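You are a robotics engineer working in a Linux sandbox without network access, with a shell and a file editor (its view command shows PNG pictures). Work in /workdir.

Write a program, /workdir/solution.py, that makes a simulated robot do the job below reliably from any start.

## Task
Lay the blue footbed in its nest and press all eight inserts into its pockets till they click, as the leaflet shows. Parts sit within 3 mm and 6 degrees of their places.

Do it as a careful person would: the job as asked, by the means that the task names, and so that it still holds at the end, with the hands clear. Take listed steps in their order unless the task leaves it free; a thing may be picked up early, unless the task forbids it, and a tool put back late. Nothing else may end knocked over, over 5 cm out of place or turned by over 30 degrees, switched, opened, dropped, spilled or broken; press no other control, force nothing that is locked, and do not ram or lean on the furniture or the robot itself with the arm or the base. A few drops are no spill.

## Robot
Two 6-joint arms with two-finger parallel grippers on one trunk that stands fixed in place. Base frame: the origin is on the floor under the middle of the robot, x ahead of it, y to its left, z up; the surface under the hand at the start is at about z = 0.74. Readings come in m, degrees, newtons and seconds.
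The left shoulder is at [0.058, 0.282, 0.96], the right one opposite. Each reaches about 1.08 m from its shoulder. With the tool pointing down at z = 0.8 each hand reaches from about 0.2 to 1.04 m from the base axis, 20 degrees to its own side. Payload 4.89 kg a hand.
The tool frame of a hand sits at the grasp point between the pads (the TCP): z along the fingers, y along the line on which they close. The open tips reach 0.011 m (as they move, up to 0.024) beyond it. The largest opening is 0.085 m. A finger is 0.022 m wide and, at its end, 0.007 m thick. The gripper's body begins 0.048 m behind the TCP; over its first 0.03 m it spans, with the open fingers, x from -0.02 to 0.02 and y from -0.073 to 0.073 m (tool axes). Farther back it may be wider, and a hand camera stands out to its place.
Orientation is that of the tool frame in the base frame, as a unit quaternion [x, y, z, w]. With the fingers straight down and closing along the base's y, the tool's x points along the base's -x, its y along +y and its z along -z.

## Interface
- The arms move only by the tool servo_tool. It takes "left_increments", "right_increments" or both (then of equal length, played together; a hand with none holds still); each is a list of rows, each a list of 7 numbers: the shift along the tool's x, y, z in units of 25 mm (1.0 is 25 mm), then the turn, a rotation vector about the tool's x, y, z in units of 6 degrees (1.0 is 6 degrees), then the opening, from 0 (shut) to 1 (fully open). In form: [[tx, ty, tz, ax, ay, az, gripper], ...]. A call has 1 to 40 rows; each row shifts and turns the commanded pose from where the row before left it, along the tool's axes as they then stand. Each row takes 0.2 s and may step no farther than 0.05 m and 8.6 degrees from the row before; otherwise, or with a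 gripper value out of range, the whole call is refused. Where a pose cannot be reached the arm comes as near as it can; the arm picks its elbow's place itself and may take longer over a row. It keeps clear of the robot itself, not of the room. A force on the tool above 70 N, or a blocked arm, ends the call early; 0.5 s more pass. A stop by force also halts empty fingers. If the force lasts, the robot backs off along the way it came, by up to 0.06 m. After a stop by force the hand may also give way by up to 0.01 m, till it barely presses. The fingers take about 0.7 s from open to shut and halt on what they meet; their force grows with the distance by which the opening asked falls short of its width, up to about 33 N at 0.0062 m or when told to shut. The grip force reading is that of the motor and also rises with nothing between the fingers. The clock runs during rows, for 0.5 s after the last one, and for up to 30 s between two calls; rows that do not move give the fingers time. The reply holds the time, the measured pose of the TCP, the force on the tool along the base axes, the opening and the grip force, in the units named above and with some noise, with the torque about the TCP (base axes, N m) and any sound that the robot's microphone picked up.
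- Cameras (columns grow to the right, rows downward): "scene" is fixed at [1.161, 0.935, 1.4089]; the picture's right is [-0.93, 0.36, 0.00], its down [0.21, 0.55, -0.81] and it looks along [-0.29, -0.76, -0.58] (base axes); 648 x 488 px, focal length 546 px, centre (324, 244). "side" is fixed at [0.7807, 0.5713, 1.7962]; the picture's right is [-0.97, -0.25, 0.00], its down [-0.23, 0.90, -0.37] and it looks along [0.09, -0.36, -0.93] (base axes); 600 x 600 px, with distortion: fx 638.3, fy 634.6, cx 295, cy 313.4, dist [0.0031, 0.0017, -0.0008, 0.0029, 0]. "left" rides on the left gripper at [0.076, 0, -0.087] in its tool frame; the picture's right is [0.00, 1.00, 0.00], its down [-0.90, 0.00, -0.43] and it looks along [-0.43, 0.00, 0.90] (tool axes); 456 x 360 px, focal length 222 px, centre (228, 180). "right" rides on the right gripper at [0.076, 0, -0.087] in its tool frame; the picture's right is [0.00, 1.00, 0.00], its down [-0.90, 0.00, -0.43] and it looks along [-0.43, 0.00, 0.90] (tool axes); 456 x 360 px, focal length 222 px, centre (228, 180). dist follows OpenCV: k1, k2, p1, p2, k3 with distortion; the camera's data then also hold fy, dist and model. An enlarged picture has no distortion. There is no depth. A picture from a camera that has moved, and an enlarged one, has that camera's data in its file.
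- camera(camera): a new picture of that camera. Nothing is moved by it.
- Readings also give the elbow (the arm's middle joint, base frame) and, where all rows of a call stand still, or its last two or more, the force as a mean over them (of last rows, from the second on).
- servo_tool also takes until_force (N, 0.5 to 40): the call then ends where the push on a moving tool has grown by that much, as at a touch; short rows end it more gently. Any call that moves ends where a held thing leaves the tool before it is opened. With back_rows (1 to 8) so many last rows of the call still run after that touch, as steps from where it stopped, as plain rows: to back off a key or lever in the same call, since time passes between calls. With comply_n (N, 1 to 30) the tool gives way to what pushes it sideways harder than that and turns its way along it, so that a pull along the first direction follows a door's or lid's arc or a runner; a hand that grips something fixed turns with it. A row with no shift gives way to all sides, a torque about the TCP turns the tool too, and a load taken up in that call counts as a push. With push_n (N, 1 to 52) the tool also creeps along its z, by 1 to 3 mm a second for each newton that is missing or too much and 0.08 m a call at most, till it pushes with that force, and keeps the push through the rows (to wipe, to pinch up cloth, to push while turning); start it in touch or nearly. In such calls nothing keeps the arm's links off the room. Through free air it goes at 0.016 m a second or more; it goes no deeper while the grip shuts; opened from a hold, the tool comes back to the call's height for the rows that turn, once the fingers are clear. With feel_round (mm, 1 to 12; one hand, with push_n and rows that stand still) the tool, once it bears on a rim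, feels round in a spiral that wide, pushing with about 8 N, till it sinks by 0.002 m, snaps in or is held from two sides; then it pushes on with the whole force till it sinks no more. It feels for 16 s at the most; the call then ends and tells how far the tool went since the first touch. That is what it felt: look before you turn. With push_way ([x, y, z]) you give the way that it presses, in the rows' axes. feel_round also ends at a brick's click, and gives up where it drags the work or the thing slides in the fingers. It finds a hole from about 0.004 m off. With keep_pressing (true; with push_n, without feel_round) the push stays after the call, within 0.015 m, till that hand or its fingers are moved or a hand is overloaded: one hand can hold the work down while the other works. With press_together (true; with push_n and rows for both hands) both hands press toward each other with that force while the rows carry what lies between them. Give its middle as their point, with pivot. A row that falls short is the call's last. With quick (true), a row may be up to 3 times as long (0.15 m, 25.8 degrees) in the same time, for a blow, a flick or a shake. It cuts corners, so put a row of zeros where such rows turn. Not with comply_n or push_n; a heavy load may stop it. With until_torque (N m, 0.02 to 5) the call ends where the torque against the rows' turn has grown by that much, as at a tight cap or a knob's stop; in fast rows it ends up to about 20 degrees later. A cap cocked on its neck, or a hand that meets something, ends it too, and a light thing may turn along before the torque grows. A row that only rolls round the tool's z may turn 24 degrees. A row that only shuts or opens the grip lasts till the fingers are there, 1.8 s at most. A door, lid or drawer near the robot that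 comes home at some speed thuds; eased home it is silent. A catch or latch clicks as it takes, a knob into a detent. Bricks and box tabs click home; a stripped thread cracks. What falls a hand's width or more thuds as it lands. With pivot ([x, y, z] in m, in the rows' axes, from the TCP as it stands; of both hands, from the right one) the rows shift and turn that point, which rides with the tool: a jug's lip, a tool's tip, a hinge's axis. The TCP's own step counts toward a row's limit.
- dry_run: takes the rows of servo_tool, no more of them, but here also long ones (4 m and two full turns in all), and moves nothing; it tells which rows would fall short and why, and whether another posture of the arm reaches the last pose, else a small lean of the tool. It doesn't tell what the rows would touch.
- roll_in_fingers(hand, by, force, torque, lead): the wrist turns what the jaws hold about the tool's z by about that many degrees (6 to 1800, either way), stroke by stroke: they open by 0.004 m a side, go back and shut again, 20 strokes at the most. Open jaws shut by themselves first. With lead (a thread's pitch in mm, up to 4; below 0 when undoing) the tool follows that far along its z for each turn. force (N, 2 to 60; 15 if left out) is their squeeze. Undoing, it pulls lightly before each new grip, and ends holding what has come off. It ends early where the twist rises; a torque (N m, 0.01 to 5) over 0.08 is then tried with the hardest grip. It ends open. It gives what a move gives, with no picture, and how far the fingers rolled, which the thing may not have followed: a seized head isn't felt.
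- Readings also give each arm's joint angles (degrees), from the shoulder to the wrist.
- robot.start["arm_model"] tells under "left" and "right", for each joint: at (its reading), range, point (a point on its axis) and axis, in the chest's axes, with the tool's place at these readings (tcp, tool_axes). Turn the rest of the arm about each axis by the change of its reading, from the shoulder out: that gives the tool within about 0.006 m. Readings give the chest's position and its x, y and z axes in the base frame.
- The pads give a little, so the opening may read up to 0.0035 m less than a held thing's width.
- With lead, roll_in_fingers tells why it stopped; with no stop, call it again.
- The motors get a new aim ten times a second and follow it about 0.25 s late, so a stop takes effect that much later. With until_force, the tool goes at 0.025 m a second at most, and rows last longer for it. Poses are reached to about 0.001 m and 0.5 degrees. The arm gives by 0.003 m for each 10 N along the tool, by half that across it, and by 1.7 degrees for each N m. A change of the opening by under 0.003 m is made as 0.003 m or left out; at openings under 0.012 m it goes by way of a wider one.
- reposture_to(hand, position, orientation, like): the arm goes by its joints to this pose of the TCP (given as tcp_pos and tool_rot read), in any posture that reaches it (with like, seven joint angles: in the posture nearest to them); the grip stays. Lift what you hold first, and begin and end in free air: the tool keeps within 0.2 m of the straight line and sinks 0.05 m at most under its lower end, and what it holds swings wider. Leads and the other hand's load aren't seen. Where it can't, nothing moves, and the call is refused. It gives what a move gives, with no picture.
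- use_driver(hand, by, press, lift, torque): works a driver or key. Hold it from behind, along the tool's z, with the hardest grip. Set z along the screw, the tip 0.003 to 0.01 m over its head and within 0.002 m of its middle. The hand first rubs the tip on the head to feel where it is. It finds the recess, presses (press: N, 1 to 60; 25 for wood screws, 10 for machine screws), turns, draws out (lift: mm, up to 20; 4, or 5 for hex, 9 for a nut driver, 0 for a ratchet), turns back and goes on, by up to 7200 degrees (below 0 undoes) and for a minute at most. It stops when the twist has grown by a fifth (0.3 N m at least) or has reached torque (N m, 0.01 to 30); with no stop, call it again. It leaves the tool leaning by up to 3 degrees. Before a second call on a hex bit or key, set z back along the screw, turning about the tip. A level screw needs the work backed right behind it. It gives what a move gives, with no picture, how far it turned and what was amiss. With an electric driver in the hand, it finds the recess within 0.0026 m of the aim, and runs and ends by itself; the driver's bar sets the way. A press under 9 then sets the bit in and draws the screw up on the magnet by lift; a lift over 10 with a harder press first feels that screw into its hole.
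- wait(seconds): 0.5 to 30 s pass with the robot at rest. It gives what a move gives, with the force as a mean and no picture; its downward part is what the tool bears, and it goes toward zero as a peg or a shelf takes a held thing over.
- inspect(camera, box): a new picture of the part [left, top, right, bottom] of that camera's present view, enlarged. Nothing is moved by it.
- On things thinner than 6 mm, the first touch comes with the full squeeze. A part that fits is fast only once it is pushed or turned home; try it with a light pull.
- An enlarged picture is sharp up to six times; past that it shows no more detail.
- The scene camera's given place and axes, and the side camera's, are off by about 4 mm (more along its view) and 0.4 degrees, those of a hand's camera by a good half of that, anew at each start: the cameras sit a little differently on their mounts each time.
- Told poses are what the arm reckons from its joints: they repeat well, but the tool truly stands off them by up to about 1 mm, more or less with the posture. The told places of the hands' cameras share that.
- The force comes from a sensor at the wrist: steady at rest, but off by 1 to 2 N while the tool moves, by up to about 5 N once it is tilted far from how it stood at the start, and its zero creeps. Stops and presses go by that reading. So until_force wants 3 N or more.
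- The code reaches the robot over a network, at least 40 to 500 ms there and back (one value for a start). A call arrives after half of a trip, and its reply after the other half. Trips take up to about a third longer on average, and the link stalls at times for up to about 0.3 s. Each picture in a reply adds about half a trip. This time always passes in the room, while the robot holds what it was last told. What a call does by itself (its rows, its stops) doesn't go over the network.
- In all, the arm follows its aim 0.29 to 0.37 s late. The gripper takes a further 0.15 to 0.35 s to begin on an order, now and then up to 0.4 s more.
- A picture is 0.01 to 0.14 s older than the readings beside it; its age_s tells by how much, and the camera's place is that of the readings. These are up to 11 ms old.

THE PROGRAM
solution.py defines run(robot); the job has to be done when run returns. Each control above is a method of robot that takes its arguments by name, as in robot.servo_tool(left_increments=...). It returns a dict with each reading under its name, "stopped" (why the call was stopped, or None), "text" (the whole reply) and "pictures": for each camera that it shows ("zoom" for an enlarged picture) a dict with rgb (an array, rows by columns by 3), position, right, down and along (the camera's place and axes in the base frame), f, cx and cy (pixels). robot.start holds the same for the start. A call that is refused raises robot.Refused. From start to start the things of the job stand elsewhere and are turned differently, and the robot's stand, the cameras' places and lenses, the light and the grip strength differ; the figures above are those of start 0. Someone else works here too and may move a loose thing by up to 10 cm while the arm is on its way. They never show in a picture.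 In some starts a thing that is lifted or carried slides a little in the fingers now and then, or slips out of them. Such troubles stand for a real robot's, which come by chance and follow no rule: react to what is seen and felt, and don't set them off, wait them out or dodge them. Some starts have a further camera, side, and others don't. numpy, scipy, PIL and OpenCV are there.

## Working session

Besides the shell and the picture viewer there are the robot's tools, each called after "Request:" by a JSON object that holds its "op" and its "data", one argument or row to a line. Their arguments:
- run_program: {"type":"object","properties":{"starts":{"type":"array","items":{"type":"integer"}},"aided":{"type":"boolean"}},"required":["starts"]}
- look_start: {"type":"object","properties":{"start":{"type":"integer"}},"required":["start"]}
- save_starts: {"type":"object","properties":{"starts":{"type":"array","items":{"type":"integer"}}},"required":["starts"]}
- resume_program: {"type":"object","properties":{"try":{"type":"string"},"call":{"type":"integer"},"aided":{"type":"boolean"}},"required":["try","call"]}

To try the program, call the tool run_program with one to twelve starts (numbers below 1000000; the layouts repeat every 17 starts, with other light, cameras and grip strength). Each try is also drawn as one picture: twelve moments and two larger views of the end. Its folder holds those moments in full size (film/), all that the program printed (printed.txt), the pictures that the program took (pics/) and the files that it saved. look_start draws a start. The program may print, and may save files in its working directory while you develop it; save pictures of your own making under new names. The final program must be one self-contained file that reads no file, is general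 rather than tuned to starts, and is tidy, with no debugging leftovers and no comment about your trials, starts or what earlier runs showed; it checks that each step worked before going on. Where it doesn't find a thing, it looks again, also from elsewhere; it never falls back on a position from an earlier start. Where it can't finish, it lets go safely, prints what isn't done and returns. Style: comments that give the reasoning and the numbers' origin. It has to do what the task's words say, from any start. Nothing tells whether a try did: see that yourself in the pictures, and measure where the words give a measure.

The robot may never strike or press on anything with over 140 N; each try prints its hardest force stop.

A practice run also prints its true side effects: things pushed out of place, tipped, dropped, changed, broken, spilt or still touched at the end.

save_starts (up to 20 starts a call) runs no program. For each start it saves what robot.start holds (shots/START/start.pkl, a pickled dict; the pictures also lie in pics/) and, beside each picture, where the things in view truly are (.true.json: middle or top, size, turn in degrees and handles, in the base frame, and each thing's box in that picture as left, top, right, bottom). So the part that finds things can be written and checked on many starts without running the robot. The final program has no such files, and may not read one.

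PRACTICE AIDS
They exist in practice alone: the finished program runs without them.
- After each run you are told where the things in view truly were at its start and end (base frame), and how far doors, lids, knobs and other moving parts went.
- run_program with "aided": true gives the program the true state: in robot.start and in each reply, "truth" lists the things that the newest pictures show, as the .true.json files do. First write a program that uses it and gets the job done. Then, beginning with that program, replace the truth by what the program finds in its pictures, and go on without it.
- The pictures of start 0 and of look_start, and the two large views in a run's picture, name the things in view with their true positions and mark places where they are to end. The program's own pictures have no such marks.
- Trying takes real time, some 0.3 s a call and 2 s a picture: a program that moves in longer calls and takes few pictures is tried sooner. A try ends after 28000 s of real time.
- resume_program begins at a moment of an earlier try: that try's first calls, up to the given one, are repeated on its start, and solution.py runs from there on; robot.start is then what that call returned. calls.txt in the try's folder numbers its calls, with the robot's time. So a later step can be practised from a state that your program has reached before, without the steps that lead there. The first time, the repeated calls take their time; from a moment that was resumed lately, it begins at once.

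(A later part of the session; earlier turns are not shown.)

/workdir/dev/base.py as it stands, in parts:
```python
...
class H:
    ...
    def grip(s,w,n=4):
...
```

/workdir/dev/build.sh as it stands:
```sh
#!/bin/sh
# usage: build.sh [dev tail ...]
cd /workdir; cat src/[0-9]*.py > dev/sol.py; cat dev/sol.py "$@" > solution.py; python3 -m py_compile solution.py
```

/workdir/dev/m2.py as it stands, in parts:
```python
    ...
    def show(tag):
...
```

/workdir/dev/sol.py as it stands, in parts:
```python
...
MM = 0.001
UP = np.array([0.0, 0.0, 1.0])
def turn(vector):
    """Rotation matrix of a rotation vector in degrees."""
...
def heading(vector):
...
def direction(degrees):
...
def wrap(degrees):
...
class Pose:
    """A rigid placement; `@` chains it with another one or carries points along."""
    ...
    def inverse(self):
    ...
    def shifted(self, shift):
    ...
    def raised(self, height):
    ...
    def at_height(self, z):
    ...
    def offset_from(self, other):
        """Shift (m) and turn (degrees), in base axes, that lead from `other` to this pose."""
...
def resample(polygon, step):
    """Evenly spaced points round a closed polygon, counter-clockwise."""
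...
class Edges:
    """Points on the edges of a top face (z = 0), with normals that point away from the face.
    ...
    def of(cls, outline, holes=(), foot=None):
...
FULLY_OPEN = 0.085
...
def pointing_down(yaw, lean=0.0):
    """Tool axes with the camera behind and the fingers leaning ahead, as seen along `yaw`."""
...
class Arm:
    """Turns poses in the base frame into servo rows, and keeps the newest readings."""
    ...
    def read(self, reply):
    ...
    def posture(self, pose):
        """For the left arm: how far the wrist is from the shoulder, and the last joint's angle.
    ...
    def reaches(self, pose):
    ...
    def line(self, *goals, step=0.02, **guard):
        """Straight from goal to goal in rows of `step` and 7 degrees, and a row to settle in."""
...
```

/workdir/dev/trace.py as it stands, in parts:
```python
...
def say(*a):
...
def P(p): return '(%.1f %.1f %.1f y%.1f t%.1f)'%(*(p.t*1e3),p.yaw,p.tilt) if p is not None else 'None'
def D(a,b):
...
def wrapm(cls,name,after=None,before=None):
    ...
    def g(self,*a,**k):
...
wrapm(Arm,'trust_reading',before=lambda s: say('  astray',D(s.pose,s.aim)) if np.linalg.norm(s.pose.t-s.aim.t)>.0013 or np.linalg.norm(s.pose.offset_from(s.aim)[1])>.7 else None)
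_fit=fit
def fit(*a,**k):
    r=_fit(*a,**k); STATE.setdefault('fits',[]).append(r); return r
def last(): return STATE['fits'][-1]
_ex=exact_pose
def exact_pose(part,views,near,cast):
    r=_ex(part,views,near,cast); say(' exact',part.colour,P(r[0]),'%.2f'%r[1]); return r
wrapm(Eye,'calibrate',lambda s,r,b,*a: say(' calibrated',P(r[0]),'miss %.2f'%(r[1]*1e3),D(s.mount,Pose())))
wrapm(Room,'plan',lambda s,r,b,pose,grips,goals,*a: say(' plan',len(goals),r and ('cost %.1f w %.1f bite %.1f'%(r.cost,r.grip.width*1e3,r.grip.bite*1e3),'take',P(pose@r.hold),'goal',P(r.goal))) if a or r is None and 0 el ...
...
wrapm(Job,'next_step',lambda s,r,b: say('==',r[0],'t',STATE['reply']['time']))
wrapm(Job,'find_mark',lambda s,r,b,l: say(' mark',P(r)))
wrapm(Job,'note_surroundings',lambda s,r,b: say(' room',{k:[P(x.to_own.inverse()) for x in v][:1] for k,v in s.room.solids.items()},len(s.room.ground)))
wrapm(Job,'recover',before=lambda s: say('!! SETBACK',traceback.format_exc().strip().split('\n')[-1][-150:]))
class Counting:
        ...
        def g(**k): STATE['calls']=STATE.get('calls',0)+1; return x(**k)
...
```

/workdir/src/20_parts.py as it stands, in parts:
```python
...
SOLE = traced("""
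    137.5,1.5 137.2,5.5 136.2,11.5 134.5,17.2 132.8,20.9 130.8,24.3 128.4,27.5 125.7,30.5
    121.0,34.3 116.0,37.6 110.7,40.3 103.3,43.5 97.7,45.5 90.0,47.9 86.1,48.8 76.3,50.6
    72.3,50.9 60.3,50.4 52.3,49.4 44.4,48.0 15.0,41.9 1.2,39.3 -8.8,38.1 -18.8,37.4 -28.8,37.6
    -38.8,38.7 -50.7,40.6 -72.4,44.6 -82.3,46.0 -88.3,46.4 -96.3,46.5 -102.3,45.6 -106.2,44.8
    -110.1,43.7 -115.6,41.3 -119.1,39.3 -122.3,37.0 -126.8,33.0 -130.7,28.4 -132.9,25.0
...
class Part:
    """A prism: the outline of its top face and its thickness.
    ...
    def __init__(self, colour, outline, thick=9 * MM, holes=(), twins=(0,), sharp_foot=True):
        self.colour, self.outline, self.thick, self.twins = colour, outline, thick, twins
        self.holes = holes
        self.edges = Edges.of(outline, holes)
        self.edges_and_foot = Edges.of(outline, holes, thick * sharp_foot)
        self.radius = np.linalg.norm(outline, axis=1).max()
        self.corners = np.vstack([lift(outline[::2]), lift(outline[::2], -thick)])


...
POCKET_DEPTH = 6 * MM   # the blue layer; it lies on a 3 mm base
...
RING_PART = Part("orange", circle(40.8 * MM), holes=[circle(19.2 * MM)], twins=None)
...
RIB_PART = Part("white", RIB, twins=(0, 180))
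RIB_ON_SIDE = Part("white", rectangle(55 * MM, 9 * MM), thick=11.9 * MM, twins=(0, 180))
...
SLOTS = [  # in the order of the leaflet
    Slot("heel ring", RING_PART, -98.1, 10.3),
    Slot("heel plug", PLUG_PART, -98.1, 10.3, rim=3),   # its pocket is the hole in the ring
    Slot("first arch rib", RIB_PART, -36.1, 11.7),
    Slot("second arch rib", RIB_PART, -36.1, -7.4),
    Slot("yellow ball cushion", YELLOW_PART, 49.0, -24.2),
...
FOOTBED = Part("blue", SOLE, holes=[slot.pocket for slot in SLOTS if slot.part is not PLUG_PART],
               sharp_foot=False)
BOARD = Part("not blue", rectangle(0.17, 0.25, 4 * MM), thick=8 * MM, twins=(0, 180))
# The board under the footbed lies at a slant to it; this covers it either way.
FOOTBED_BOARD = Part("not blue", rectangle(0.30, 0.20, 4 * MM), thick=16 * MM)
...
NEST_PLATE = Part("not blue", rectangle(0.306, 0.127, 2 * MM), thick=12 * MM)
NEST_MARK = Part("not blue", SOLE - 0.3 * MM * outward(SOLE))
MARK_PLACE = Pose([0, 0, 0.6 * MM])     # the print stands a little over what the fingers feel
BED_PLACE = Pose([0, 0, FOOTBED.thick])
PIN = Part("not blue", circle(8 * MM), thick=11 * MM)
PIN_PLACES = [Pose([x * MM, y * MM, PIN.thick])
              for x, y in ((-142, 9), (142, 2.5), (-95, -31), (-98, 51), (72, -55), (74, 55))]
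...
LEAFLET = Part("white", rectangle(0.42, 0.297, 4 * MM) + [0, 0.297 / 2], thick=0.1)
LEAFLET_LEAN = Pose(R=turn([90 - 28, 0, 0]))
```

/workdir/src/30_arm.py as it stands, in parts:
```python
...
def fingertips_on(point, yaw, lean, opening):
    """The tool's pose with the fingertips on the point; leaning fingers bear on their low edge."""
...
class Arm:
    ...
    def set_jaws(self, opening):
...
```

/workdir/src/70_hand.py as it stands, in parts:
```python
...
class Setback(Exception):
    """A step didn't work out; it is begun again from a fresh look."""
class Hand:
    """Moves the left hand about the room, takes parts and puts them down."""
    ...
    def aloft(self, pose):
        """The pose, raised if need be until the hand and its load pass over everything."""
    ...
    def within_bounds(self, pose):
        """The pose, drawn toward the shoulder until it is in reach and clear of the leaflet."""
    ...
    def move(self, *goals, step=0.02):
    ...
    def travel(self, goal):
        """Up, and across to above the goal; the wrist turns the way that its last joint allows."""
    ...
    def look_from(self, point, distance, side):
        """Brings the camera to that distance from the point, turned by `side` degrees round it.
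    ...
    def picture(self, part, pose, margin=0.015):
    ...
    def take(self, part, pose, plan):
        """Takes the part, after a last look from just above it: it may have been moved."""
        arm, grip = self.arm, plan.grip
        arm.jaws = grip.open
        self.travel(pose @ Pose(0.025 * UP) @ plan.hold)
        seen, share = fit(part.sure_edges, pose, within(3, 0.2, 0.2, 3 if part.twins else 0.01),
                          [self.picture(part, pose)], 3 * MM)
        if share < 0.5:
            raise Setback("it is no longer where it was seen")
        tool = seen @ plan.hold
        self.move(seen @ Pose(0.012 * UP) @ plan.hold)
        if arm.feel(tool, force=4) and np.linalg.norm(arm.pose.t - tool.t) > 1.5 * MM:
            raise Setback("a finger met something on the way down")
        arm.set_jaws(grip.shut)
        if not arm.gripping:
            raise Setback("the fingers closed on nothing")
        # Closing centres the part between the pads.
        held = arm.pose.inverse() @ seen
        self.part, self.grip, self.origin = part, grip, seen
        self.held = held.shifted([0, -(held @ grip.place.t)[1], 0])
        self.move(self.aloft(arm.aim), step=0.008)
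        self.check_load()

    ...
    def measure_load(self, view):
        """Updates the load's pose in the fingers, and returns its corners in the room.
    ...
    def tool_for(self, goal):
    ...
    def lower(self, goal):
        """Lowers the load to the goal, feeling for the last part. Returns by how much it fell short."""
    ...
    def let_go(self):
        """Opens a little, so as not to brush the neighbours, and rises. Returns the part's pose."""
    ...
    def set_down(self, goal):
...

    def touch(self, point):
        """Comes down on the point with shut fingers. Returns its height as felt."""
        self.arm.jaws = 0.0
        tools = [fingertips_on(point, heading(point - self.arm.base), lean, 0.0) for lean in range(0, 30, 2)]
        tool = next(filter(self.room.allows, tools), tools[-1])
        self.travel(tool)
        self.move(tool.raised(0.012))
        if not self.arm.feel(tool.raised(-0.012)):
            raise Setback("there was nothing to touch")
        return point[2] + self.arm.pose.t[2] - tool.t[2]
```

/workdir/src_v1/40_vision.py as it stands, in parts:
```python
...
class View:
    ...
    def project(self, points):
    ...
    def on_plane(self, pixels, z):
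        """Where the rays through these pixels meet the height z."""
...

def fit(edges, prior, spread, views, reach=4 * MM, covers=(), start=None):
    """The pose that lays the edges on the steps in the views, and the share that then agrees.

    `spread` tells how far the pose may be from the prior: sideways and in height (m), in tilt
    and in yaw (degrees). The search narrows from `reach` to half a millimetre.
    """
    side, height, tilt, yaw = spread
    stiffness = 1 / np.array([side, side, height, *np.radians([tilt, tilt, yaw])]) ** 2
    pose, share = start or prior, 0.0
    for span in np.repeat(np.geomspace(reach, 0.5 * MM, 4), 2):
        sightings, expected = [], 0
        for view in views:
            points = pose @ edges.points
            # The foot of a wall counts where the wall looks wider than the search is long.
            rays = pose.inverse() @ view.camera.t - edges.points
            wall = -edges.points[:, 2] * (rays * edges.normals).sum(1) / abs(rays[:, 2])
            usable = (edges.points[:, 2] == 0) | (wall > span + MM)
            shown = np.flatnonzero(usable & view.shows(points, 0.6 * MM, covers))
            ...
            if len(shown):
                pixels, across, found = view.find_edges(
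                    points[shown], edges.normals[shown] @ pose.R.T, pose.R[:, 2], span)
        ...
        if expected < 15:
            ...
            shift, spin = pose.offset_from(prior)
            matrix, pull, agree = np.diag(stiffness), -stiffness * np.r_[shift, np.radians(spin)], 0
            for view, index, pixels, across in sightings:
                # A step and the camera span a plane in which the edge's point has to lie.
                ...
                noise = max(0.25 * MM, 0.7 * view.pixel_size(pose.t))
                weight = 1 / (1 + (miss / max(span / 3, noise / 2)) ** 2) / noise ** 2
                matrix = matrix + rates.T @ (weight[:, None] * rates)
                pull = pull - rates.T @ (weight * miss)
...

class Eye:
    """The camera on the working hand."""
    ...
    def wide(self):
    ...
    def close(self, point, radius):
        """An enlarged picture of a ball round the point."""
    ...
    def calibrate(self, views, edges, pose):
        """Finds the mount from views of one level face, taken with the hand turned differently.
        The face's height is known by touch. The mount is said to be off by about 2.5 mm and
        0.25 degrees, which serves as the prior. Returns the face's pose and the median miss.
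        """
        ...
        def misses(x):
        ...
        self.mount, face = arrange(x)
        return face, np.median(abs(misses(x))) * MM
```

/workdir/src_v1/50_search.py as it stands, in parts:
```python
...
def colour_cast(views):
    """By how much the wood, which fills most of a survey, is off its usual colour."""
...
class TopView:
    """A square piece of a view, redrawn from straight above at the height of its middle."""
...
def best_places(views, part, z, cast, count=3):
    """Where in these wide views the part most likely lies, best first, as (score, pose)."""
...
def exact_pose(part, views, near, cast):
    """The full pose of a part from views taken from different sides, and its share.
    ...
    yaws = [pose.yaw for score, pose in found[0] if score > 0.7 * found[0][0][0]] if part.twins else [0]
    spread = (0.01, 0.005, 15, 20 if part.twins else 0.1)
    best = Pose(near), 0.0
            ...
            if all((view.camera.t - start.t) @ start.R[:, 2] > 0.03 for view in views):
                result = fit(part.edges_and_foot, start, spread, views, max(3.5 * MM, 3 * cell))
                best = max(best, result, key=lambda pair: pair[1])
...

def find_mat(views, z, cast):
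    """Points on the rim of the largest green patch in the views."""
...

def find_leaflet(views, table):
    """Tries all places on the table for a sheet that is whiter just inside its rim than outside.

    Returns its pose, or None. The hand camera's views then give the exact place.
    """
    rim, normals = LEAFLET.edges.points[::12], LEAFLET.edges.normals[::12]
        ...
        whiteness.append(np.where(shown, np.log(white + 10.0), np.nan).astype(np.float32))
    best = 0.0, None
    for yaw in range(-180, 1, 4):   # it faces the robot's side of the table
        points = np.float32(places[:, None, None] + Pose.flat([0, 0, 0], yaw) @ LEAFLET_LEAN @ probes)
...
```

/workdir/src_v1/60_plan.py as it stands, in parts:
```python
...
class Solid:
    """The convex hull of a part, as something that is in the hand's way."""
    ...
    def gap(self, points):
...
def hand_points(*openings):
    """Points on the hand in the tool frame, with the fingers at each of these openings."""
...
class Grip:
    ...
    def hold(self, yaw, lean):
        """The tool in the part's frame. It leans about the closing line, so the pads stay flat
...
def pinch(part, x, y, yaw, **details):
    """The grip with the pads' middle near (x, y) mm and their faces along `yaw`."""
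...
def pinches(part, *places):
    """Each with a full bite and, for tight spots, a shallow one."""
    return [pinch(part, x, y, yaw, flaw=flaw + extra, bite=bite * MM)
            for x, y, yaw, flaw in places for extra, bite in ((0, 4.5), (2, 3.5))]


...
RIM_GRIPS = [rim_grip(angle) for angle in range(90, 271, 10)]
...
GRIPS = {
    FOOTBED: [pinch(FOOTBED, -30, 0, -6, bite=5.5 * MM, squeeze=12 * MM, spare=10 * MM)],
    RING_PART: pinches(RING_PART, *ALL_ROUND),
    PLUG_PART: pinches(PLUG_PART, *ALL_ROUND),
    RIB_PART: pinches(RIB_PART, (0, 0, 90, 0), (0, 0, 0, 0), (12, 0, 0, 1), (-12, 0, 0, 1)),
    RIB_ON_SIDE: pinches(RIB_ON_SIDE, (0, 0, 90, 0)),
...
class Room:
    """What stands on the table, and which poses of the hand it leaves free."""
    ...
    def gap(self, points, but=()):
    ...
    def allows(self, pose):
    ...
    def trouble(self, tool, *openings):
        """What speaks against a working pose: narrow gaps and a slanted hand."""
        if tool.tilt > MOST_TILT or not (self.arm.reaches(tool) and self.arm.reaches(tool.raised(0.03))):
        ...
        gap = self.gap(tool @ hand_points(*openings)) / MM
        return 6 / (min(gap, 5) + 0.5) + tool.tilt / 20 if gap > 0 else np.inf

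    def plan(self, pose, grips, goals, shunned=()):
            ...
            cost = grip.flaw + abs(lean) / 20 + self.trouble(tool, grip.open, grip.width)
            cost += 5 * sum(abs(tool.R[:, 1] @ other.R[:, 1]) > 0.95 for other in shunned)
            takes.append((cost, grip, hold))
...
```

```bash
cd /workdir && cat > dev/ed.py <<'E'
def sub(path, old, new, count=1):
    path='/workdir/src/'+path if not path.startswith('/') else path
    s=open(path).read(); assert s.count(old)>=1,(path,old); assert count!=1 or s.count(old)==1,(path,old,s.count(old)); open(path,'w').write(s.replace(old,new))
def between(path,a,b,new):
    path='/workdir/src/'+path
    s=open(path).read(); i=s.index(a); j=s.index(b,i+1) if b else len(s); open(path,'w').write(s[:i]+new+s[j:])
E
cd dev && python3 - <<'E'
from ed import *
p='20_parts.py'
sub(p,'''\nBOARD = Part("not blue"''','''\nFOOTBED.sure_edges = Edges.of(SOLE)     # inserts may hide its pockets
BOARD = Part("not blue"''')
sub(p,'''        self.edges_and_foot = Edges.of(outline, holes, thick * sharp_foot)''','''        self.sure_edges = Edges.of(outline, holes, thick * sharp_foot)''')
sub('50_search.py','edges_and_foot','sure_edges',0)

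p='40_vision.py'
between(p,'def fit(edges','    for span in np.repeat','''def within(side, height, tilt, yaw, axes=np.eye(3)):
    """The stiffness that holds a fit within so many millimetres and degrees of its prior.

    `side` and `tilt` may each be a pair, for the first two of the axes.
    """
    spreads = np.r_[MM * np.r_[np.broadcast_to(side, 2), height], np.radians([*np.broadcast_to(tilt, 2), yaw])]
    scaled = np.kron(np.eye(2), axes) / spreads
    return scaled @ scaled.T


def fit(edges, prior, stiffness, views, reach=4 * MM, covers=()):
    """The pose that lays the edges on the steps in the views, and the share that then agrees.

    The search narrows from `reach` to half a millimetre.
    """
    pose, share = prior, 0.0
''')
sub(p,'''            matrix, pull, agree = np.diag(stiffness), -stiffness * np.r_[shift, np.radians(spin)], 0
''','''            matrix, pull, agree = stiffness, -stiffness @ np.r_[shift, np.radians(spin)], 0
''')
sub(p,'''                weight = 1 / (1 + (miss / max(span / 3, noise / 2)) ** 2) / noise ** 2
''','''                # Light shifts a whole stretch of an edge alike, so a dozen points count as one.
                weight = 1 / (1 + (miss / max(span / 3, noise / 2)) ** 2) / (12 * noise ** 2)
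''')
sub(p,"Returns the face's pose and the median miss.","Returns the face's pose.")
sub(p,'''        return face, np.median(abs(misses(x))) * MM''','''        return face''')

p='50_search.py'
sub(p,'spread = (0.01, 0.005, 15, 20 if part.twins else 0.1)','stiffness = within(10, 5, 15, 20 if part.twins else 0.1)')
sub(p,'start, spread, views','start, stiffness, views')
between(p,'def find_mat(','def find_leaflet(','''def find_patch(views, colour, z, cast):
    """Points on the rim of the largest patch of that colour, if it is larger than any insert."""
    largest, rim = 150, np.zeros((0, 3))    # cells of 5 mm; the largest insert covers 85
    for view in views:
        top = TopView(view, view.on_plane([view.size / 2], z)[0], 0.45, 5 * MM, cast)
        mask = cv2.morphologyEx(np.uint8(top.colour[colour] > 0.7), cv2.MORPH_OPEN, np.ones((5, 5)))
        for patch in cv2.findContours(mask, cv2.RETR_EXTERNAL, cv2.CHAIN_APPROX_SIMPLE)[0]:
            if cv2.contourArea(patch) > largest:
                largest, rim = cv2.contourArea(patch), top.point(*cv2.convexHull(patch)[:, 0].T)
    return rim


''')
between(p,'    best = 0.0, None\n    for yaw in range(-180',None,'''    candidates = []
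    for yaw in range(-180, 1, 4):   # it faces the robot's side of the table
        points = np.float32(places[:, None, None] + Pose.flat([0, 0, 0], yaw) @ LEAFLET_LEAN @ probes)
        score = 0
        for view, white in zip(views, whiteness):
            pixels = np.float32(view.project(points)).reshape(len(places), -1, 2)
            seen = cv2.remap(white, pixels, None, cv2.INTER_NEAREST, borderValue=np.nan)
            step = seen[:, :len(rim)] - seen[:, len(rim):]
            score = score + np.nansum(np.clip(step / 0.3, -1, 1) - 0.3, axis=1)
        candidates.append((score.max(), Pose.flat(places[score.argmax()], yaw) @ LEAFLET_LEAN))
    # The print makes edges inside the sheet, so the search runs from outside inward.
    edges = Edges(LEAFLET.edges.points, -LEAFLET.edges.normals)
    return max((fit(edges, pose, within(20, 2, 0.5, 3), views, 15 * MM)
                for _, pose in sorted(candidates, key=lambda hit: -hit[0])[:3]), key=lambda result: result[1])
''')
sub(p,"    Returns its pose, or None. The hand camera's views then give the exact place.\n","    Returns its pose, and the share of its rim that agrees.\n")

p='60_plan.py'
sub(p,'''    """Each with a full bite and, for tight spots, a shallow one."""
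    return [pinch(part, x, y, yaw, flaw=flaw + extra, bite=bite * MM)
            for x, y, yaw, flaw in places for extra, bite in ((0, 4.5), (2, 3.5))]
''','''    return [pinch(part, x, y, yaw, flaw=flaw) for x, y, yaw, flaw in places]
''')
sub(p,'bite=5.5 * MM, squeeze=12 * MM','bite=5.5 * MM, squeeze=15 * MM')
sub(p,'''narrow gaps and a slanted hand."""''','''narrow gaps, a slanted hand, a nearly straight arm."""''')
sub(p,'''        return 6 / (min(gap, 5) + 0.5) + tool.tilt / 20 if gap > 0 else np.inf
''','''        stretch = max(self.arm.posture(tool)[0] - 0.795, 0) / MM
        return 6 / (min(gap, 5) + 0.5) + tool.tilt / 20 + stretch / 10 if gap > 0 else np.inf
''')
between('70_hand.py','    def touch(',None,'''    def touch(self, points):
        """Comes down with shut fingers on one of the points, as upright as it can. Returns the height felt."""
        self.arm.jaws = 0.0
        tools = [fingertips_on(point, heading(point - self.arm.base), lean, 0.0)
                 for lean in range(0, 30, 2) for point in points]
        tool = next(filter(self.room.allows, tools), tools[-1])
        self.travel(tool)
        self.move(tool.raised(0.012))
        if not self.arm.feel(tool.raised(-0.012)):
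            raise Setback("there was nothing to touch")
        return points[0][2] + self.arm.pose.t[2] - tool.t[2]
''')
E
cat > ../src/80_job.py <<'E'


# --------------------------------------------------------------------------------------- job
TABLE = 0.74    # as told; the height that is worked with is felt on the nest
# Hand poses from which the camera covers the table; 1.06 m is over the leaflet's top edge.
SURVEYS = [
    [Pose([0.62, 0.12, 1.08], pointing_down(0, -8)), Pose([0.80, 0.05, 1.06], pointing_down(0)),
     Pose([0.88, 0.38, 1.06], pointing_down(0, 10))],
    [Pose([0.85, 0.55, 1.06], pointing_down(-40, 10)), Pose([0.65, 0.35, 1.06], pointing_down(-40)),
     Pose([0.60, 0.00, 1.06], pointing_down(-40))],
]
OUTLOOK = Pose([0.70, 0.12, 1.08], pointing_down(-10, 35))  # shows what stands at the table's far side
PARKED = [0.36, -0.36, 1.08]    # the right hand, out of the left one's way and view
LIKELY = 0.85   # search score: a perfect match gets 2, its edges or its colour alone at most 1
ROUNDS = 10     # allowed for each step; bringing a part nearer or turning it over takes one


def misfit(pose, home, part):
    """How far a part is from its home: sideways and up (m), in yaw and in tilt (degrees)."""
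    off = home.inverse() @ pose
    yaw = min(abs(wrap(off.yaw - twin)) for twin in part.twins) if part.twins else 0.0
    return np.hypot(*off.t[:2]), off.t[2], yaw, off.tilt


def resting(part, pose, z):
    """The pose, raised or lowered so that the part's lowest point is at the height z."""
    return pose.raised(z - (pose @ part.corners)[:, 2].min())


class Job:
    def __init__(self, robot):
        self.robot = robot
        self.arm = Arm(robot, "left")
        self.eye = Eye(self.arm)
        self.room = Room(self.arm, TABLE)
        self.hand = Hand(self.arm, self.eye, self.room)
        self.prepared = False
        self.nest = None        # the pose of its plate, while that is known
        self.bed = None         # the footbed's pose, while it is known to lie in the nest
        self.seated = []        # the slots that are done
        self.views = []         # the latest survey
        self.cast = np.zeros(2)
        self.last_seen = {}     # by part
        self.shunned = []       # holds that have failed, as (part, tool pose)
        self.setbacks = 0

    # Finding things

    def survey(self, poses):
        self.arm.jaws, self.views = FULLY_OPEN, []
        for pose in poses:
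            self.hand.travel(pose)
            self.views.append(self.eye.wide())
        self.cast = colour_cast(self.views)

    def loose(self, views, part):
        """Likely places of the part in these views, other than where it is already seated."""
        height = {FOOTBED: 0.02, NEST_MARK: 0.012}.get(part, 0.014)
        floor = 0.5 if part is NEST_MARK else LIKELY    # the mark has no colour of its own
        known = [self.bed @ slot.place for slot in self.seated if slot.part is part and self.bed]
        found = []
        for score, pose in best_places(views, part, self.room.table + height, self.cast, 4):
            if score > floor and all(np.linalg.norm((pose.t - other.t)[:2]) > 0.012 for other in known + found):
                found.append(pose)
        return found

    def leads(self, part):
        """Places worth a closer look: where it was last, then what old and new surveys show."""
        if part in self.last_seen:
            yield self.last_seen[part].t
        for poses in [None] + SURVEYS:
            if poses:
                self.survey(poses)
            yield from [pose.t for pose in self.loose(self.views, part)[:3]]

    def locate(self, part):
        """Finds a part and measures it from two sides. Returns its shape as it lies, its pose, and the views."""
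        distance = 0.2 if part.radius < 0.1 else 0.27
        side = (0, 25, -25)[self.setbacks % 3]  # new sides after each setback
        for lead in self.leads(part):
            self.hand.look_from(lead, distance, side - 28)
            around = self.eye.wide()
            hits = self.loose([around], part)
            if not hits:
                continue
            near = next((hit for hit in hits if np.linalg.norm((hit.t - lead)[:2]) < 0.02), hits[0])
            if np.linalg.norm((near.t - lead)[:2]) > 0.02:
                self.hand.look_from(near.t, distance, side - 28)
                around = self.eye.wide()
            views = [around if part is FOOTBED else self.hand.picture(part, near, 0.02)]
            self.hand.look_from(near.t, distance, side + 28)
            views.append(self.hand.picture(part, near, 0.02))
            shapes = [part, RIB_ON_SIDE] if part is RIB_PART else [part]
            shape, pose, share = max(((shape, *exact_pose(shape, views, near.t, self.cast)) for shape in shapes),
                                     key=lambda result: result[2])
            if share > 0.55 and self.plausible(shape, pose):
                self.last_seen[part] = pose = self.levelled(shape, pose, share, views)
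                self.note_inserts([around], part, pose)
                return shape, pose, views
        raise Setback("it can't be found")

    def plausible(self, part, pose):
        """An empty pocket has an insert's outline, too, but doesn't stand over the footbed."""
        if self.bed and part is not FOOTBED:
            x, y, z = self.bed.inverse() @ pose.t
            if cv2.pointPolygonTest(np.float32(SOLE), (x, y), False) > 0:
                return z > 1.5 * MM
        return 0.005 < pose.t[2] - self.room.table < 0.05

    def levelled(self, part, pose, share, views):
        """Most parts lie flat on the table or a board, which tells more than the two views do."""
        for base in (0, BOARD.thick, FOOTBED_BOARD.thick):
            flat = Pose.flat([*pose.t[:2], self.room.table + base + part.thick], pose.yaw)
            if abs(flat.t[2] - pose.t[2]) < 1.5 * MM and pose.tilt < 6:
                flat, agrees = fit(part.sure_edges, flat, within(1, 0.3, 0.05, 1), views, 1.5 * MM)
                if agrees > share - 0.1:
                    return flat
        return pose

    def find_mark(self):
        """The pose of the mark on the nest."""
        for lead in self.leads(NEST_MARK):
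            self.hand.look_from(lead, 0.25, 0)
            view = self.eye.wide()
            covers = [self.last_seen[FOOTBED] @ FOOTBED.corners] if FOOTBED in self.last_seen else []
            stiffness = within(10, 0.3 if self.prepared else 5, 0.2, 4)
            marks = [fit(NEST_MARK.edges, pose, stiffness, [view], 8 * MM, covers)
                     for pose in self.loose([view], NEST_MARK)]
            mark, share = max(marks, key=lambda result: result[1], default=(None, 0))
            if share > 0.65:
                return Pose.flat(mark.t, mark.yaw)
        raise Setback("the nest can't be found")

    # Keeping track of what stands where

    def note_inserts(self, views, wanted=None, at=None, name="inserts"):
        """Enters the loose inserts as obstacles; wide views place them to about 2 mm."""
        self.room.solids[name] = solids = []
        for part in {slot.part for slot in SLOTS if slot not in self.seated}:
            count = sum(slot.part is part and slot not in self.seated for slot in SLOTS)
            for pose in self.loose(views, part)[:count]:
                if part is not wanted or np.linalg.norm((pose.t - at.t)[:2]) > 0.012:
                    solids.append(Solid(part, pose.raised(3 * MM), 2 * MM))

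    def note_bed(self, pose):
        """Seated inserts are entered 1 mm low: a finger that sets a neighbour may come down on them."""
        self.bed = pose
        self.room.solids["footbed"] = [] if pose is None else (
            [Solid(FOOTBED, pose)] + [Solid(slot.part, pose @ slot.place.raised(-MM)) for slot in self.seated])

    def note_nest(self, pose):
        self.nest = self.last_seen[NEST_MARK] = pose
        self.room.solids["nest"] = [Solid(NEST_PLATE, pose)] + [Solid(PIN, pose @ pin) for pin in PIN_PLACES]
        self.room.ground = np.vstack([self.room.ground, pose @ NEST_PLATE.corners])

    def note_surroundings(self, outlook):
        """Enters the leaflet, the inserts' board, the mat and the crumpled cloth."""
        room = self.room
        leaflet, share = find_leaflet([outlook] + self.views, room.table)
        if share < 0.4:
            raise Setback("the leaflet, which the hand has to keep clear of, can't be found")
        room.solids["leaflet"] = [Solid(LEAFLET, leaflet)]
        room.table_yaw = leaflet.yaw    # it stands along the table's far side
        room.ground = find_patch(self.views, "mat", room.table, self.cast)
        cloth = find_patch(self.views, "yellow", room.table + 0.02, self.cast)
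        if len(cloth):
            middle = cloth.mean(0)
            heap = Part("yellow", resample((cloth - middle)[:, :2], 5 * MM), thick=0.06)
            room.solids["cloth"] = [Solid(heap, Pose(middle).at_height(room.table + heap.thick))]
        boards = [fit(BOARD.edges, pose, within(10, 0.5, 0.1, 4), self.views, 8 * MM)
                  for _, pose in best_places(self.views, BOARD, room.table + BOARD.thick, self.cast)[:6]]
        board, share = max(boards, key=lambda result: result[1])
        if share > 0.5:
            board = Pose.flat([*board.t[:2], room.table + BOARD.thick], board.yaw)
            room.solids["board"] = [Solid(BOARD, board)]
            room.ground = np.vstack([room.ground, board @ BOARD.corners])

    def free_places(self, part, pose, count, suits=lambda place: True):
        self.note_inserts(self.views, name="inserts in the survey")
        places = ((cost, place) for cost, place in self.room.free_places(part, pose) if suits(place))
        places = list(itertools.islice(places, count))
        del self.room.solids["inserts in the survey"]
        return places

    def plan(self, part, pose, grips, goals):
        return self.room.plan(pose, grips, goals, [tool for other, tool in self.shunned if other is part])

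    def take(self, part, pose, plan):
        """The hold counts as failed until the part has been let go where it should be."""
        if not plan:
            raise Setback("there is no way to take it")
        self.shunned.append((part, pose @ plan.hold))
        self.hand.take(part, pose, plan)

    def bring(self, part, shape, pose, plan):
        self.take(shape, pose, plan)
        self.last_seen[part] = self.hand.set_down(plan.goal)
        self.shunned.pop()

    # Getting ready

    def prepare(self):
        """Surveys the table, feels its height on the nest, and calibrates the camera there."""
        hand, eye = self.hand, self.eye
        eye.mount, self.arm.jaws = Pose(), FULLY_OPEN
        hand.travel(OUTLOOK.shifted([0, (0, 0.15, -0.1)[self.setbacks % 3], 0]))
        outlook = eye.wide()
        self.survey(SURVEYS[self.setbacks % 2])
        self.note_surroundings(outlook)
        mark = self.find_mark()
        height = hand.touch(mark @ [[x, 0.005, 0] for x in (0, -0.04, 0.04, -0.08, 0.08)])
        views, self.arm.jaws = [], FULLY_OPEN
        for yaw in (80, 0, -80):
            hand.travel(hand.within_bounds(Pose(mark.t + 0.05 * direction(yaw) + 0.1 * UP, pointing_down(yaw))))
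            views.append(eye.wide())
        mark = eye.calibrate(views, NEST_MARK.edges, mark.at_height(height) @ MARK_PLACE)
        if min(fit(NEST_MARK.edges, mark, within(0.1, 0.1, 0.05, 0.05), [view], MM)[1] for view in views) < 0.6:
            raise Setback("the views of the nest don't agree")
        self.room.table = height - NEST_PLATE.thick
        for view in [outlook] + self.views:
            view.camera = view.told @ eye.mount
        self.note_surroundings(outlook)
        self.note_nest(mark @ MARK_PLACE.inverse())
        self.prepared = True

    # The footbed

    def lay_footbed(self):
        """One round of it: finds it in the nest, or lays it there, or brings it nearer."""
        room = self.room
        _, pose, views = self.locate(FOOTBED)
        if self.lies_in_nest(pose, views):
            return
        if self.nest is None:
            self.note_nest(self.find_mark().at_height(room.table + NEST_PLATE.thick))
        if "footbed's board" not in room.solids:
            room.solids["footbed's board"] = [Solid(FOOTBED_BOARD, pose.raised(-FOOTBED.thick))]
            room.ground = np.vstack([room.ground, pose @ FOOTBED.corners])

        def by_waist(place, most_lean):
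            plan = room.plan(place, GRIPS[FOOTBED], [(0, self.nest @ BED_PLACE)])
            return plan if plan and plan.hold.tilt < most_lean else None

        plan = by_waist(pose, 18)
        if plan:
            self.hand.take(FOOTBED, pose, plan)
            self.last_seen[FOOTBED] = self.set_in_nest()
        else:
            places = self.free_places(FOOTBED, pose, 30, lambda place: by_waist(place, 10))
            self.bring(FOOTBED, FOOTBED, pose, self.plan(FOOTBED, pose, GRIPS[FOOTBED] + RIM_GRIPS, places))

    def lies_in_nest(self, pose, views):
        """Whether the plate shows all round the footbed, which lies flat on it between the pins."""
        under = Pose.flat([*pose.t[:2], self.room.table + NEST_PLATE.thick], pose.yaw)
        nest, share = fit(NEST_PLATE.edges, under, within(3, 0.3, 0.1, 2), views, 4 * MM, [pose @ FOOTBED.corners])
        side, up, yaw, tilt = misfit(pose, nest @ BED_PLACE, FOOTBED)
        if share < 0.5 or side > 2.5 * MM or abs(up) > 1.7 * MM or yaw > 1.5 or tilt > 1.2:
            return False
        self.note_nest(under)
        self.note_bed(under @ BED_PLACE)
        return True

    def set_in_nest(self):
        """Sets the held footbed between the pins and lets go. Returns where it then lies.

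        It hides the nest from straight above, so the last look is from 8 cm to the side.
        """
        hand = self.hand
        for _ in range(3):
            tools = [hand.aloft(hand.tool_for(self.nest @ Pose([0, y, 0.02]))) for y in (0.08, -0.08)]
            hand.travel(min(tools, key=lambda tool: np.linalg.norm(tool.t - self.arm.pose.t)
                            + (not self.room.allows(tool))))
            view = self.eye.wide()
            mark, share = fit(NEST_MARK.edges, self.nest @ MARK_PLACE, within(3, 0.2, 0.1, 1), [view],
                              4 * MM, [hand.measure_load(view)])
            if share < 0.6:
                self.nest = None
                raise Setback("the nest is no longer where it was")
            home = mark @ MARK_PLACE.inverse() @ BED_PLACE
            hand.travel(hand.tool_for(home))
            hand.measure_load(self.eye.wide())
            if hand.lower(home.raised(-MM)) < 3.5 * MM:     # the pins are 11 mm high
                break
        return hand.let_go()

    def measure_bed(self, view, cover):
        """The footbed's pose as this view shows it, which cancels the view's own errors."""
        covers = [cover] + [self.bed @ slot.place @ slot.part.corners for slot in self.seated]
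        pose, share = fit(FOOTBED.edges, self.bed, within(2, 0.2, 0.1, 0.5), [view], 3 * MM, covers)
        if share < 0.6:
            raise Setback("the footbed is no longer where it was")
        return pose

    # The inserts

    def insert(self, slot):
        """One round of it: sets it and presses it home, or else lays it where that can be done."""
        part = slot.part
        shape, pose, _ = self.locate(part)
        if shape is part:
            for other in SLOTS:
                if other.part is part and other not in self.seated and self.in_pocket(other, pose):
                    return self.press(other)
            plan = self.plan(part, pose, GRIPS[part], self.entries(slot))
            if plan:
                self.take(part, pose, plan)
                if not self.in_pocket(slot, self.enter(slot, self.bed.inverse() @ plan.goal)):
                    raise Setback("it lies beside its pocket")
                self.shunned.pop()
                return self.press(slot)
        places = self.free_places(shape, pose, 60)
        plan = shape is not part and self.plan(shape, pose, GRIPS[shape], self.rolls(shape, places))
        self.bring(part, shape, pose, plan or self.plan(shape, pose, GRIPS[shape], places))

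    def rolls(self, shape, places):
        """Goals that lay flat a part that is on its side: taken with the hand leaning one way, it
        is put down with the hand leaning the other way, past its tipping point of 37 degrees."""
        return [(cost + gap / 2, resting(shape, place @ Pose(R=turn([roll, 0, 0])), self.room.table + gap * MM))
                for cost, place in places for roll in (-62, 62) for gap in (2, 4, 6)]

    def tipped(self, slot, pose, degrees, depth=0.0):
        """The pose, tipped so that the hand leans outward, at that depth in the pocket."""
        across = direction(heading(pose.t - self.arm.base) - 90)
        return resting(slot.part, Pose(pose.t, turn(degrees * across) @ pose.R), self.bed.t[2] + slot.rim - depth)

    def entries(self, slot):
        """Poses in which the insert may be let go, with their costs.

        Best is level and 1 mm into the pocket or more. For a far pocket it may be tipped
        outward with the hand, and next to seated inserts it may have to drop from the rim.
        """
        home = self.bed @ slot.place
        return [(2 * tip + 6 * (1 - depth), self.tipped(slot, home @ Pose(R=turn(yaw * UP)), tip, depth * MM))
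                for yaw in slot.part.twins or range(0, 360, 15) for tip in (0, 3, 6) for depth in (1, 0)]

    def enter(self, slot, place):
        """Sets the held insert into its pocket and lets go. Returns where it then lies.

        `place` is the planned pose in the footbed's frame. Where the insert lands on the rim,
        it is tried again a little more than the play to each side of what is measured.
        """
        arm, hand, part = self.arm, self.hand, slot.part
        for x, y in ((0, 0), (0.7, 0), (-0.7, 0), (0, 0.7), (0, -0.7)):
            hand.travel(hand.tool_for(self.bed @ place))
            view = self.eye.close((self.bed @ place).t + 0.008 * UP, 0.055)
            goal = (self.measure_bed(view, hand.measure_load(view)) @ place).shifted(arm.aim.R @ [x * MM, y * MM, 0])
            rims = [self.tipped(slot, goal, tip) for tip in (0, 2, 4)]
            rim = next((rim for rim in rims if arm.reaches(hand.tool_for(rim))), rims[-1])
            # As deep as the fingers allow, but short of the snap, which begins at 4.8 mm.
            fingers = hand.tool_for(rim) @ hand_points(arm.jaws, hand.grip.loose)
            depth = np.clip(self.room.gap(fingers) - 0.5 * MM, MM, slot.rim + 3.5 * MM)
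            sunk = depth - hand.lower(rim.raised(-depth))
            if sunk < -3 * MM:
                raise Setback("it can't be brought down to its pocket")
            if sunk > min(0.7 * MM, depth - 0.6 * MM):
                break
        pose = self.last_seen[part] = hand.let_go()
        view = hand.picture(part, pose, 0.025)
        pose, share = fit(part.edges, pose.raised(-MM), within(2, 2, 5, 3 if part.twins else 0.01), [view], 3 * MM)
        if share < 0.5:
            raise Setback("it isn't where it was let go")
        return self.bed @ self.measure_bed(view, pose @ part.corners).inverse() @ pose

    def in_pocket(self, slot, pose):
        side, up, yaw, tilt = misfit(pose, self.bed @ slot.place, slot.part)
        return side < 2.5 * MM and up < POCKET_DEPTH + 2 * MM and yaw < 5 and tilt < 15

    def press(self, slot):
        """Presses on the insert's middle with the fingertips, harder each time, until it snaps."""
        arm, home = self.arm, self.bed @ slot.place
        arm.jaws = 0.024 if slot.part is RING_PART else 0.0     # the ring is pressed on both sides
        roll, snaps = arm.posture(arm.aim)[1], arm.snaps
        tool = min((fingertips_on(home.t, yaw, lean, arm.jaws) for yaw in range(0, 360, 15) for lean in range(0, 17, 2)),
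                   key=lambda tool: self.room.trouble(tool, arm.jaws) + tool.tilt / 4
                   + abs(arm.posture(tool)[1] - roll) / 200)
        self.hand.travel(tool)
        self.hand.move(tool.raised(0.012))
        for force in (18, 32):
            arm.feel(tool.raised(-0.012), force)
            if arm.snaps > snaps:
                break
        proud = arm.pose.t[2] - tool.t[2]
        self.hand.move(self.hand.aloft(tool))
        # Before its snap an insert stands 1.2 mm proud; one that has snapped earlier is silent.
        if abs(proud) > (1.5 if arm.snaps > snaps else 0.7) * MM:
            raise Setback("it didn't click home")
        self.seated.append(slot)
        self.last_seen.pop(slot.part, None)
        # After the last insert the footbed is looked at once more.
        self.note_bed(self.bed if len(self.seated) < len(SLOTS) else None)

    # The whole

    def clear_hand(self):
        """Puts back what the hand still holds after a setback, and rises."""
        hand, arm = self.hand, self.arm
        if hand.part:
            part = RIB_PART if hand.part is RIB_ON_SIDE else hand.part
            self.last_seen[part] = hand.set_down(hand.origin) if arm.gripping else arm.pose @ hand.held
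            hand.part = None
        hand.move(hand.aloft(arm.aim))

    def next_step(self):
        if not self.prepared:
            return "find the nest", self.prepare
        if self.bed is None:
            return "lay the footbed in its nest", self.lay_footbed
        for slot in SLOTS:
            if slot not in self.seated:
                return f"press in the {slot.name}", functools.partial(self.insert, slot)
        return None, None

    def work(self):
        """Does the steps in their order. Returns the step at which it had to give up, or None."""
        rounds, tidy = collections.Counter(), True
        while True:
            name, step = self.next_step()
            if step is None or rounds[name] == ROUNDS:
                return name
            rounds[name] += 1
            try:
                if not tidy:
                    self.clear_hand()
                tidy = False
                step()
                tidy = True
            except (Setback, self.robot.Refused) as setback:
                print(f"To {name}: {setback}.")
                self.setbacks += 1
                self.arm.aim = self.arm.pose
                self.note_bed(None)     # it may have been moved, so it is looked at again
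            if self.bed:
                rounds["lay the footbed in its nest"] = 0

    def withdraw(self):
        try:
            self.clear_hand()
            self.hand.travel(SURVEYS[0][0])
        except (Setback, self.robot.Refused) as setback:
            print(f"To withdraw the hand: {setback}.")


def run(robot):
    right = Arm(robot, "right")
    right.line(Pose(PARKED, right.pose.R), step=0.045)
    job = Job(robot)
    undone = job.work()
    job.withdraw()
    missing = ", ".join(slot.name for slot in SLOTS if slot not in job.seated)
    print(f"Could not {undone}. Inserts not pressed in: {missing or 'none'}." if undone
          else "The footbed lies in its nest with all eight inserts clicked home.")
E
python3 - <<'E'
import re
p='/workdir/dev/trace.py'
s=open(p).read()
s=s.replace("say(' calibrated',P(r[0]),'miss %.2f'%(r[1]*1e3),","say(' calibrated',P(r),")
s=s.replace("wrapm(Job,'find_mark',lambda s,r,b,l:","wrapm(Job,'find_mark',lambda s,r,b:")
s=s.replace("wrapm(Job,'note_surroundings',lambda s,r,b: say(' room',","wrapm(Job,'note_surroundings',lambda s,r,b,o: say(' room',")
s=re.sub(r"wrapm\(Job,'recover'.*\n","""_si=Setback.__init__
def _init(s,*a): _si(s,*a); say('!! SETBACK',*a)
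Setback.__init__=_init
wrapm(Job,'levelled',lambda s,r,b,part,pose,share,v: say(' levelled',D(r,pose),'%.2f'%last()[1]) if r is not pose else say(' not level'))
wrapm(Job,'lies_in_nest',lambda s,r,b,pose,v: say(' in nest',r,D(last()[0]@BED_PLACE,pose),'%.2f'%last()[1]))
_fl=find_leaflet
def find_leaflet(*a):
    r=_fl(*a); say(' leaflet %.2f'%r[1]); return r
_feel=Arm.feel
def feel(s,goal,force=3.0):
    STATE['pre']=s.pose.offset_from(s.aim)[0]*1e3; return _feel(s,goal,force)
Arm.feel=feel
wrapm(Hand,'lower',lambda s,r,b,g: say('  lowered short %.2f'%(r*1e3),'pre',np.round(STATE['pre'],2),'goal',P(g)))
""",s)
s=s.replace("_fit=fit\ndef fit(*a,**k):\n    r=_fit(*a,**k); STATE.setdefault('fits',[]).append(r); return r","""_fit=fit
def fit(*a,**k):
    r=_fit(*a,**k); STATE.setdefault('fits',[]).append(r)
    if a[0] is NEST_MARK.edges and r[1]>.3: say('  markfit',D(r[0],a[1]),'%.2f'%r[1])
    return r""")
open(p,'w').write(s)
E
cd /workdir && dev/build.sh dev/trace.py && python3 -m pyflakes dev/sol.py 2>&1 | head
```

```text
python3.13: No module named pyflakes
```

```bash
cd /workdir/dev && python3 - <<'E'
from ed import *
sub('80_job.py',"for x, y in ((0, 0), (0.7, 0), (-0.7, 0), (0, 0.7), (0, -0.7)):","for aside in (0, 0.7 * MM, -0.7 * MM, 0):")
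sub('80_job.py',".shifted(arm.aim.R @ [x * MM, y * MM, 0])",".shifted(aside * arm.aim.R[:, 0])")
sub('80_job.py',"it is tried again a little more than the play to each side of what is measured.","it is tried again a little to each side, along the pads, where the camera is least sure.")
sub('60_plan.py',"cost += 5 * sum(","cost += 3 * sum(")
sub('70_hand.py','''        if not arm.gripping:
            raise Setback("the fingers closed on nothing")''','''        if not arm.gripping:
            arm.set_jaws(grip.open)
            raise Setback("the fingers closed on nothing")''')
E
cd /workdir && dev/build.sh dev/trace.py && cat > dev/sum.py <<'E'
import sys,glob,re
run=int(sys.argv[1]); sts=sys.argv[2:]
for d in sorted(glob.glob(f'/workdir/runs/{run:03d}_start*'),key=lambda d:int(d.split('start')[1])):
    s=d.split('start')[1]
    if sts and s not in sts: continue
    T=open(d+'/trace.txt').read().split('\n'); out=[]
    for l in T:
        m=re.match(r'\[(\d+) v(\d+)\] +(.*)',l)
        if not m: continue
        c,v,t=m.groups()
        if t.startswith('=='): out.append('|'+(re.sub(r'.*(the) ','',t.split(' t ')[0])[:3] if 'None' not in t else 'END'+t.split(' t ')[1]))
        elif t.startswith('!!'): out.append(f'!![{c} v{v}] {t[11:60]}')
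        elif t.startswith('leaflet'): out.append('L'+t[8:])
        elif t.startswith('in nest True'): out.append('N'+t[-4:])
        elif t.startswith('lowered'): out.append('s%.1f'%float(t.split()[2]))
        elif t.startswith('pocket'): g=re.findall(r'-?[\d.]+',t); out.append('p(%.1f %.1f)'%((float(g[0])**2+float(g[1])**2)**.5,float(g[2])))
        elif t.startswith('feel 32'): out.append('F32')
    print(s,' '.join(out))
E
```

```text
(no output)
```

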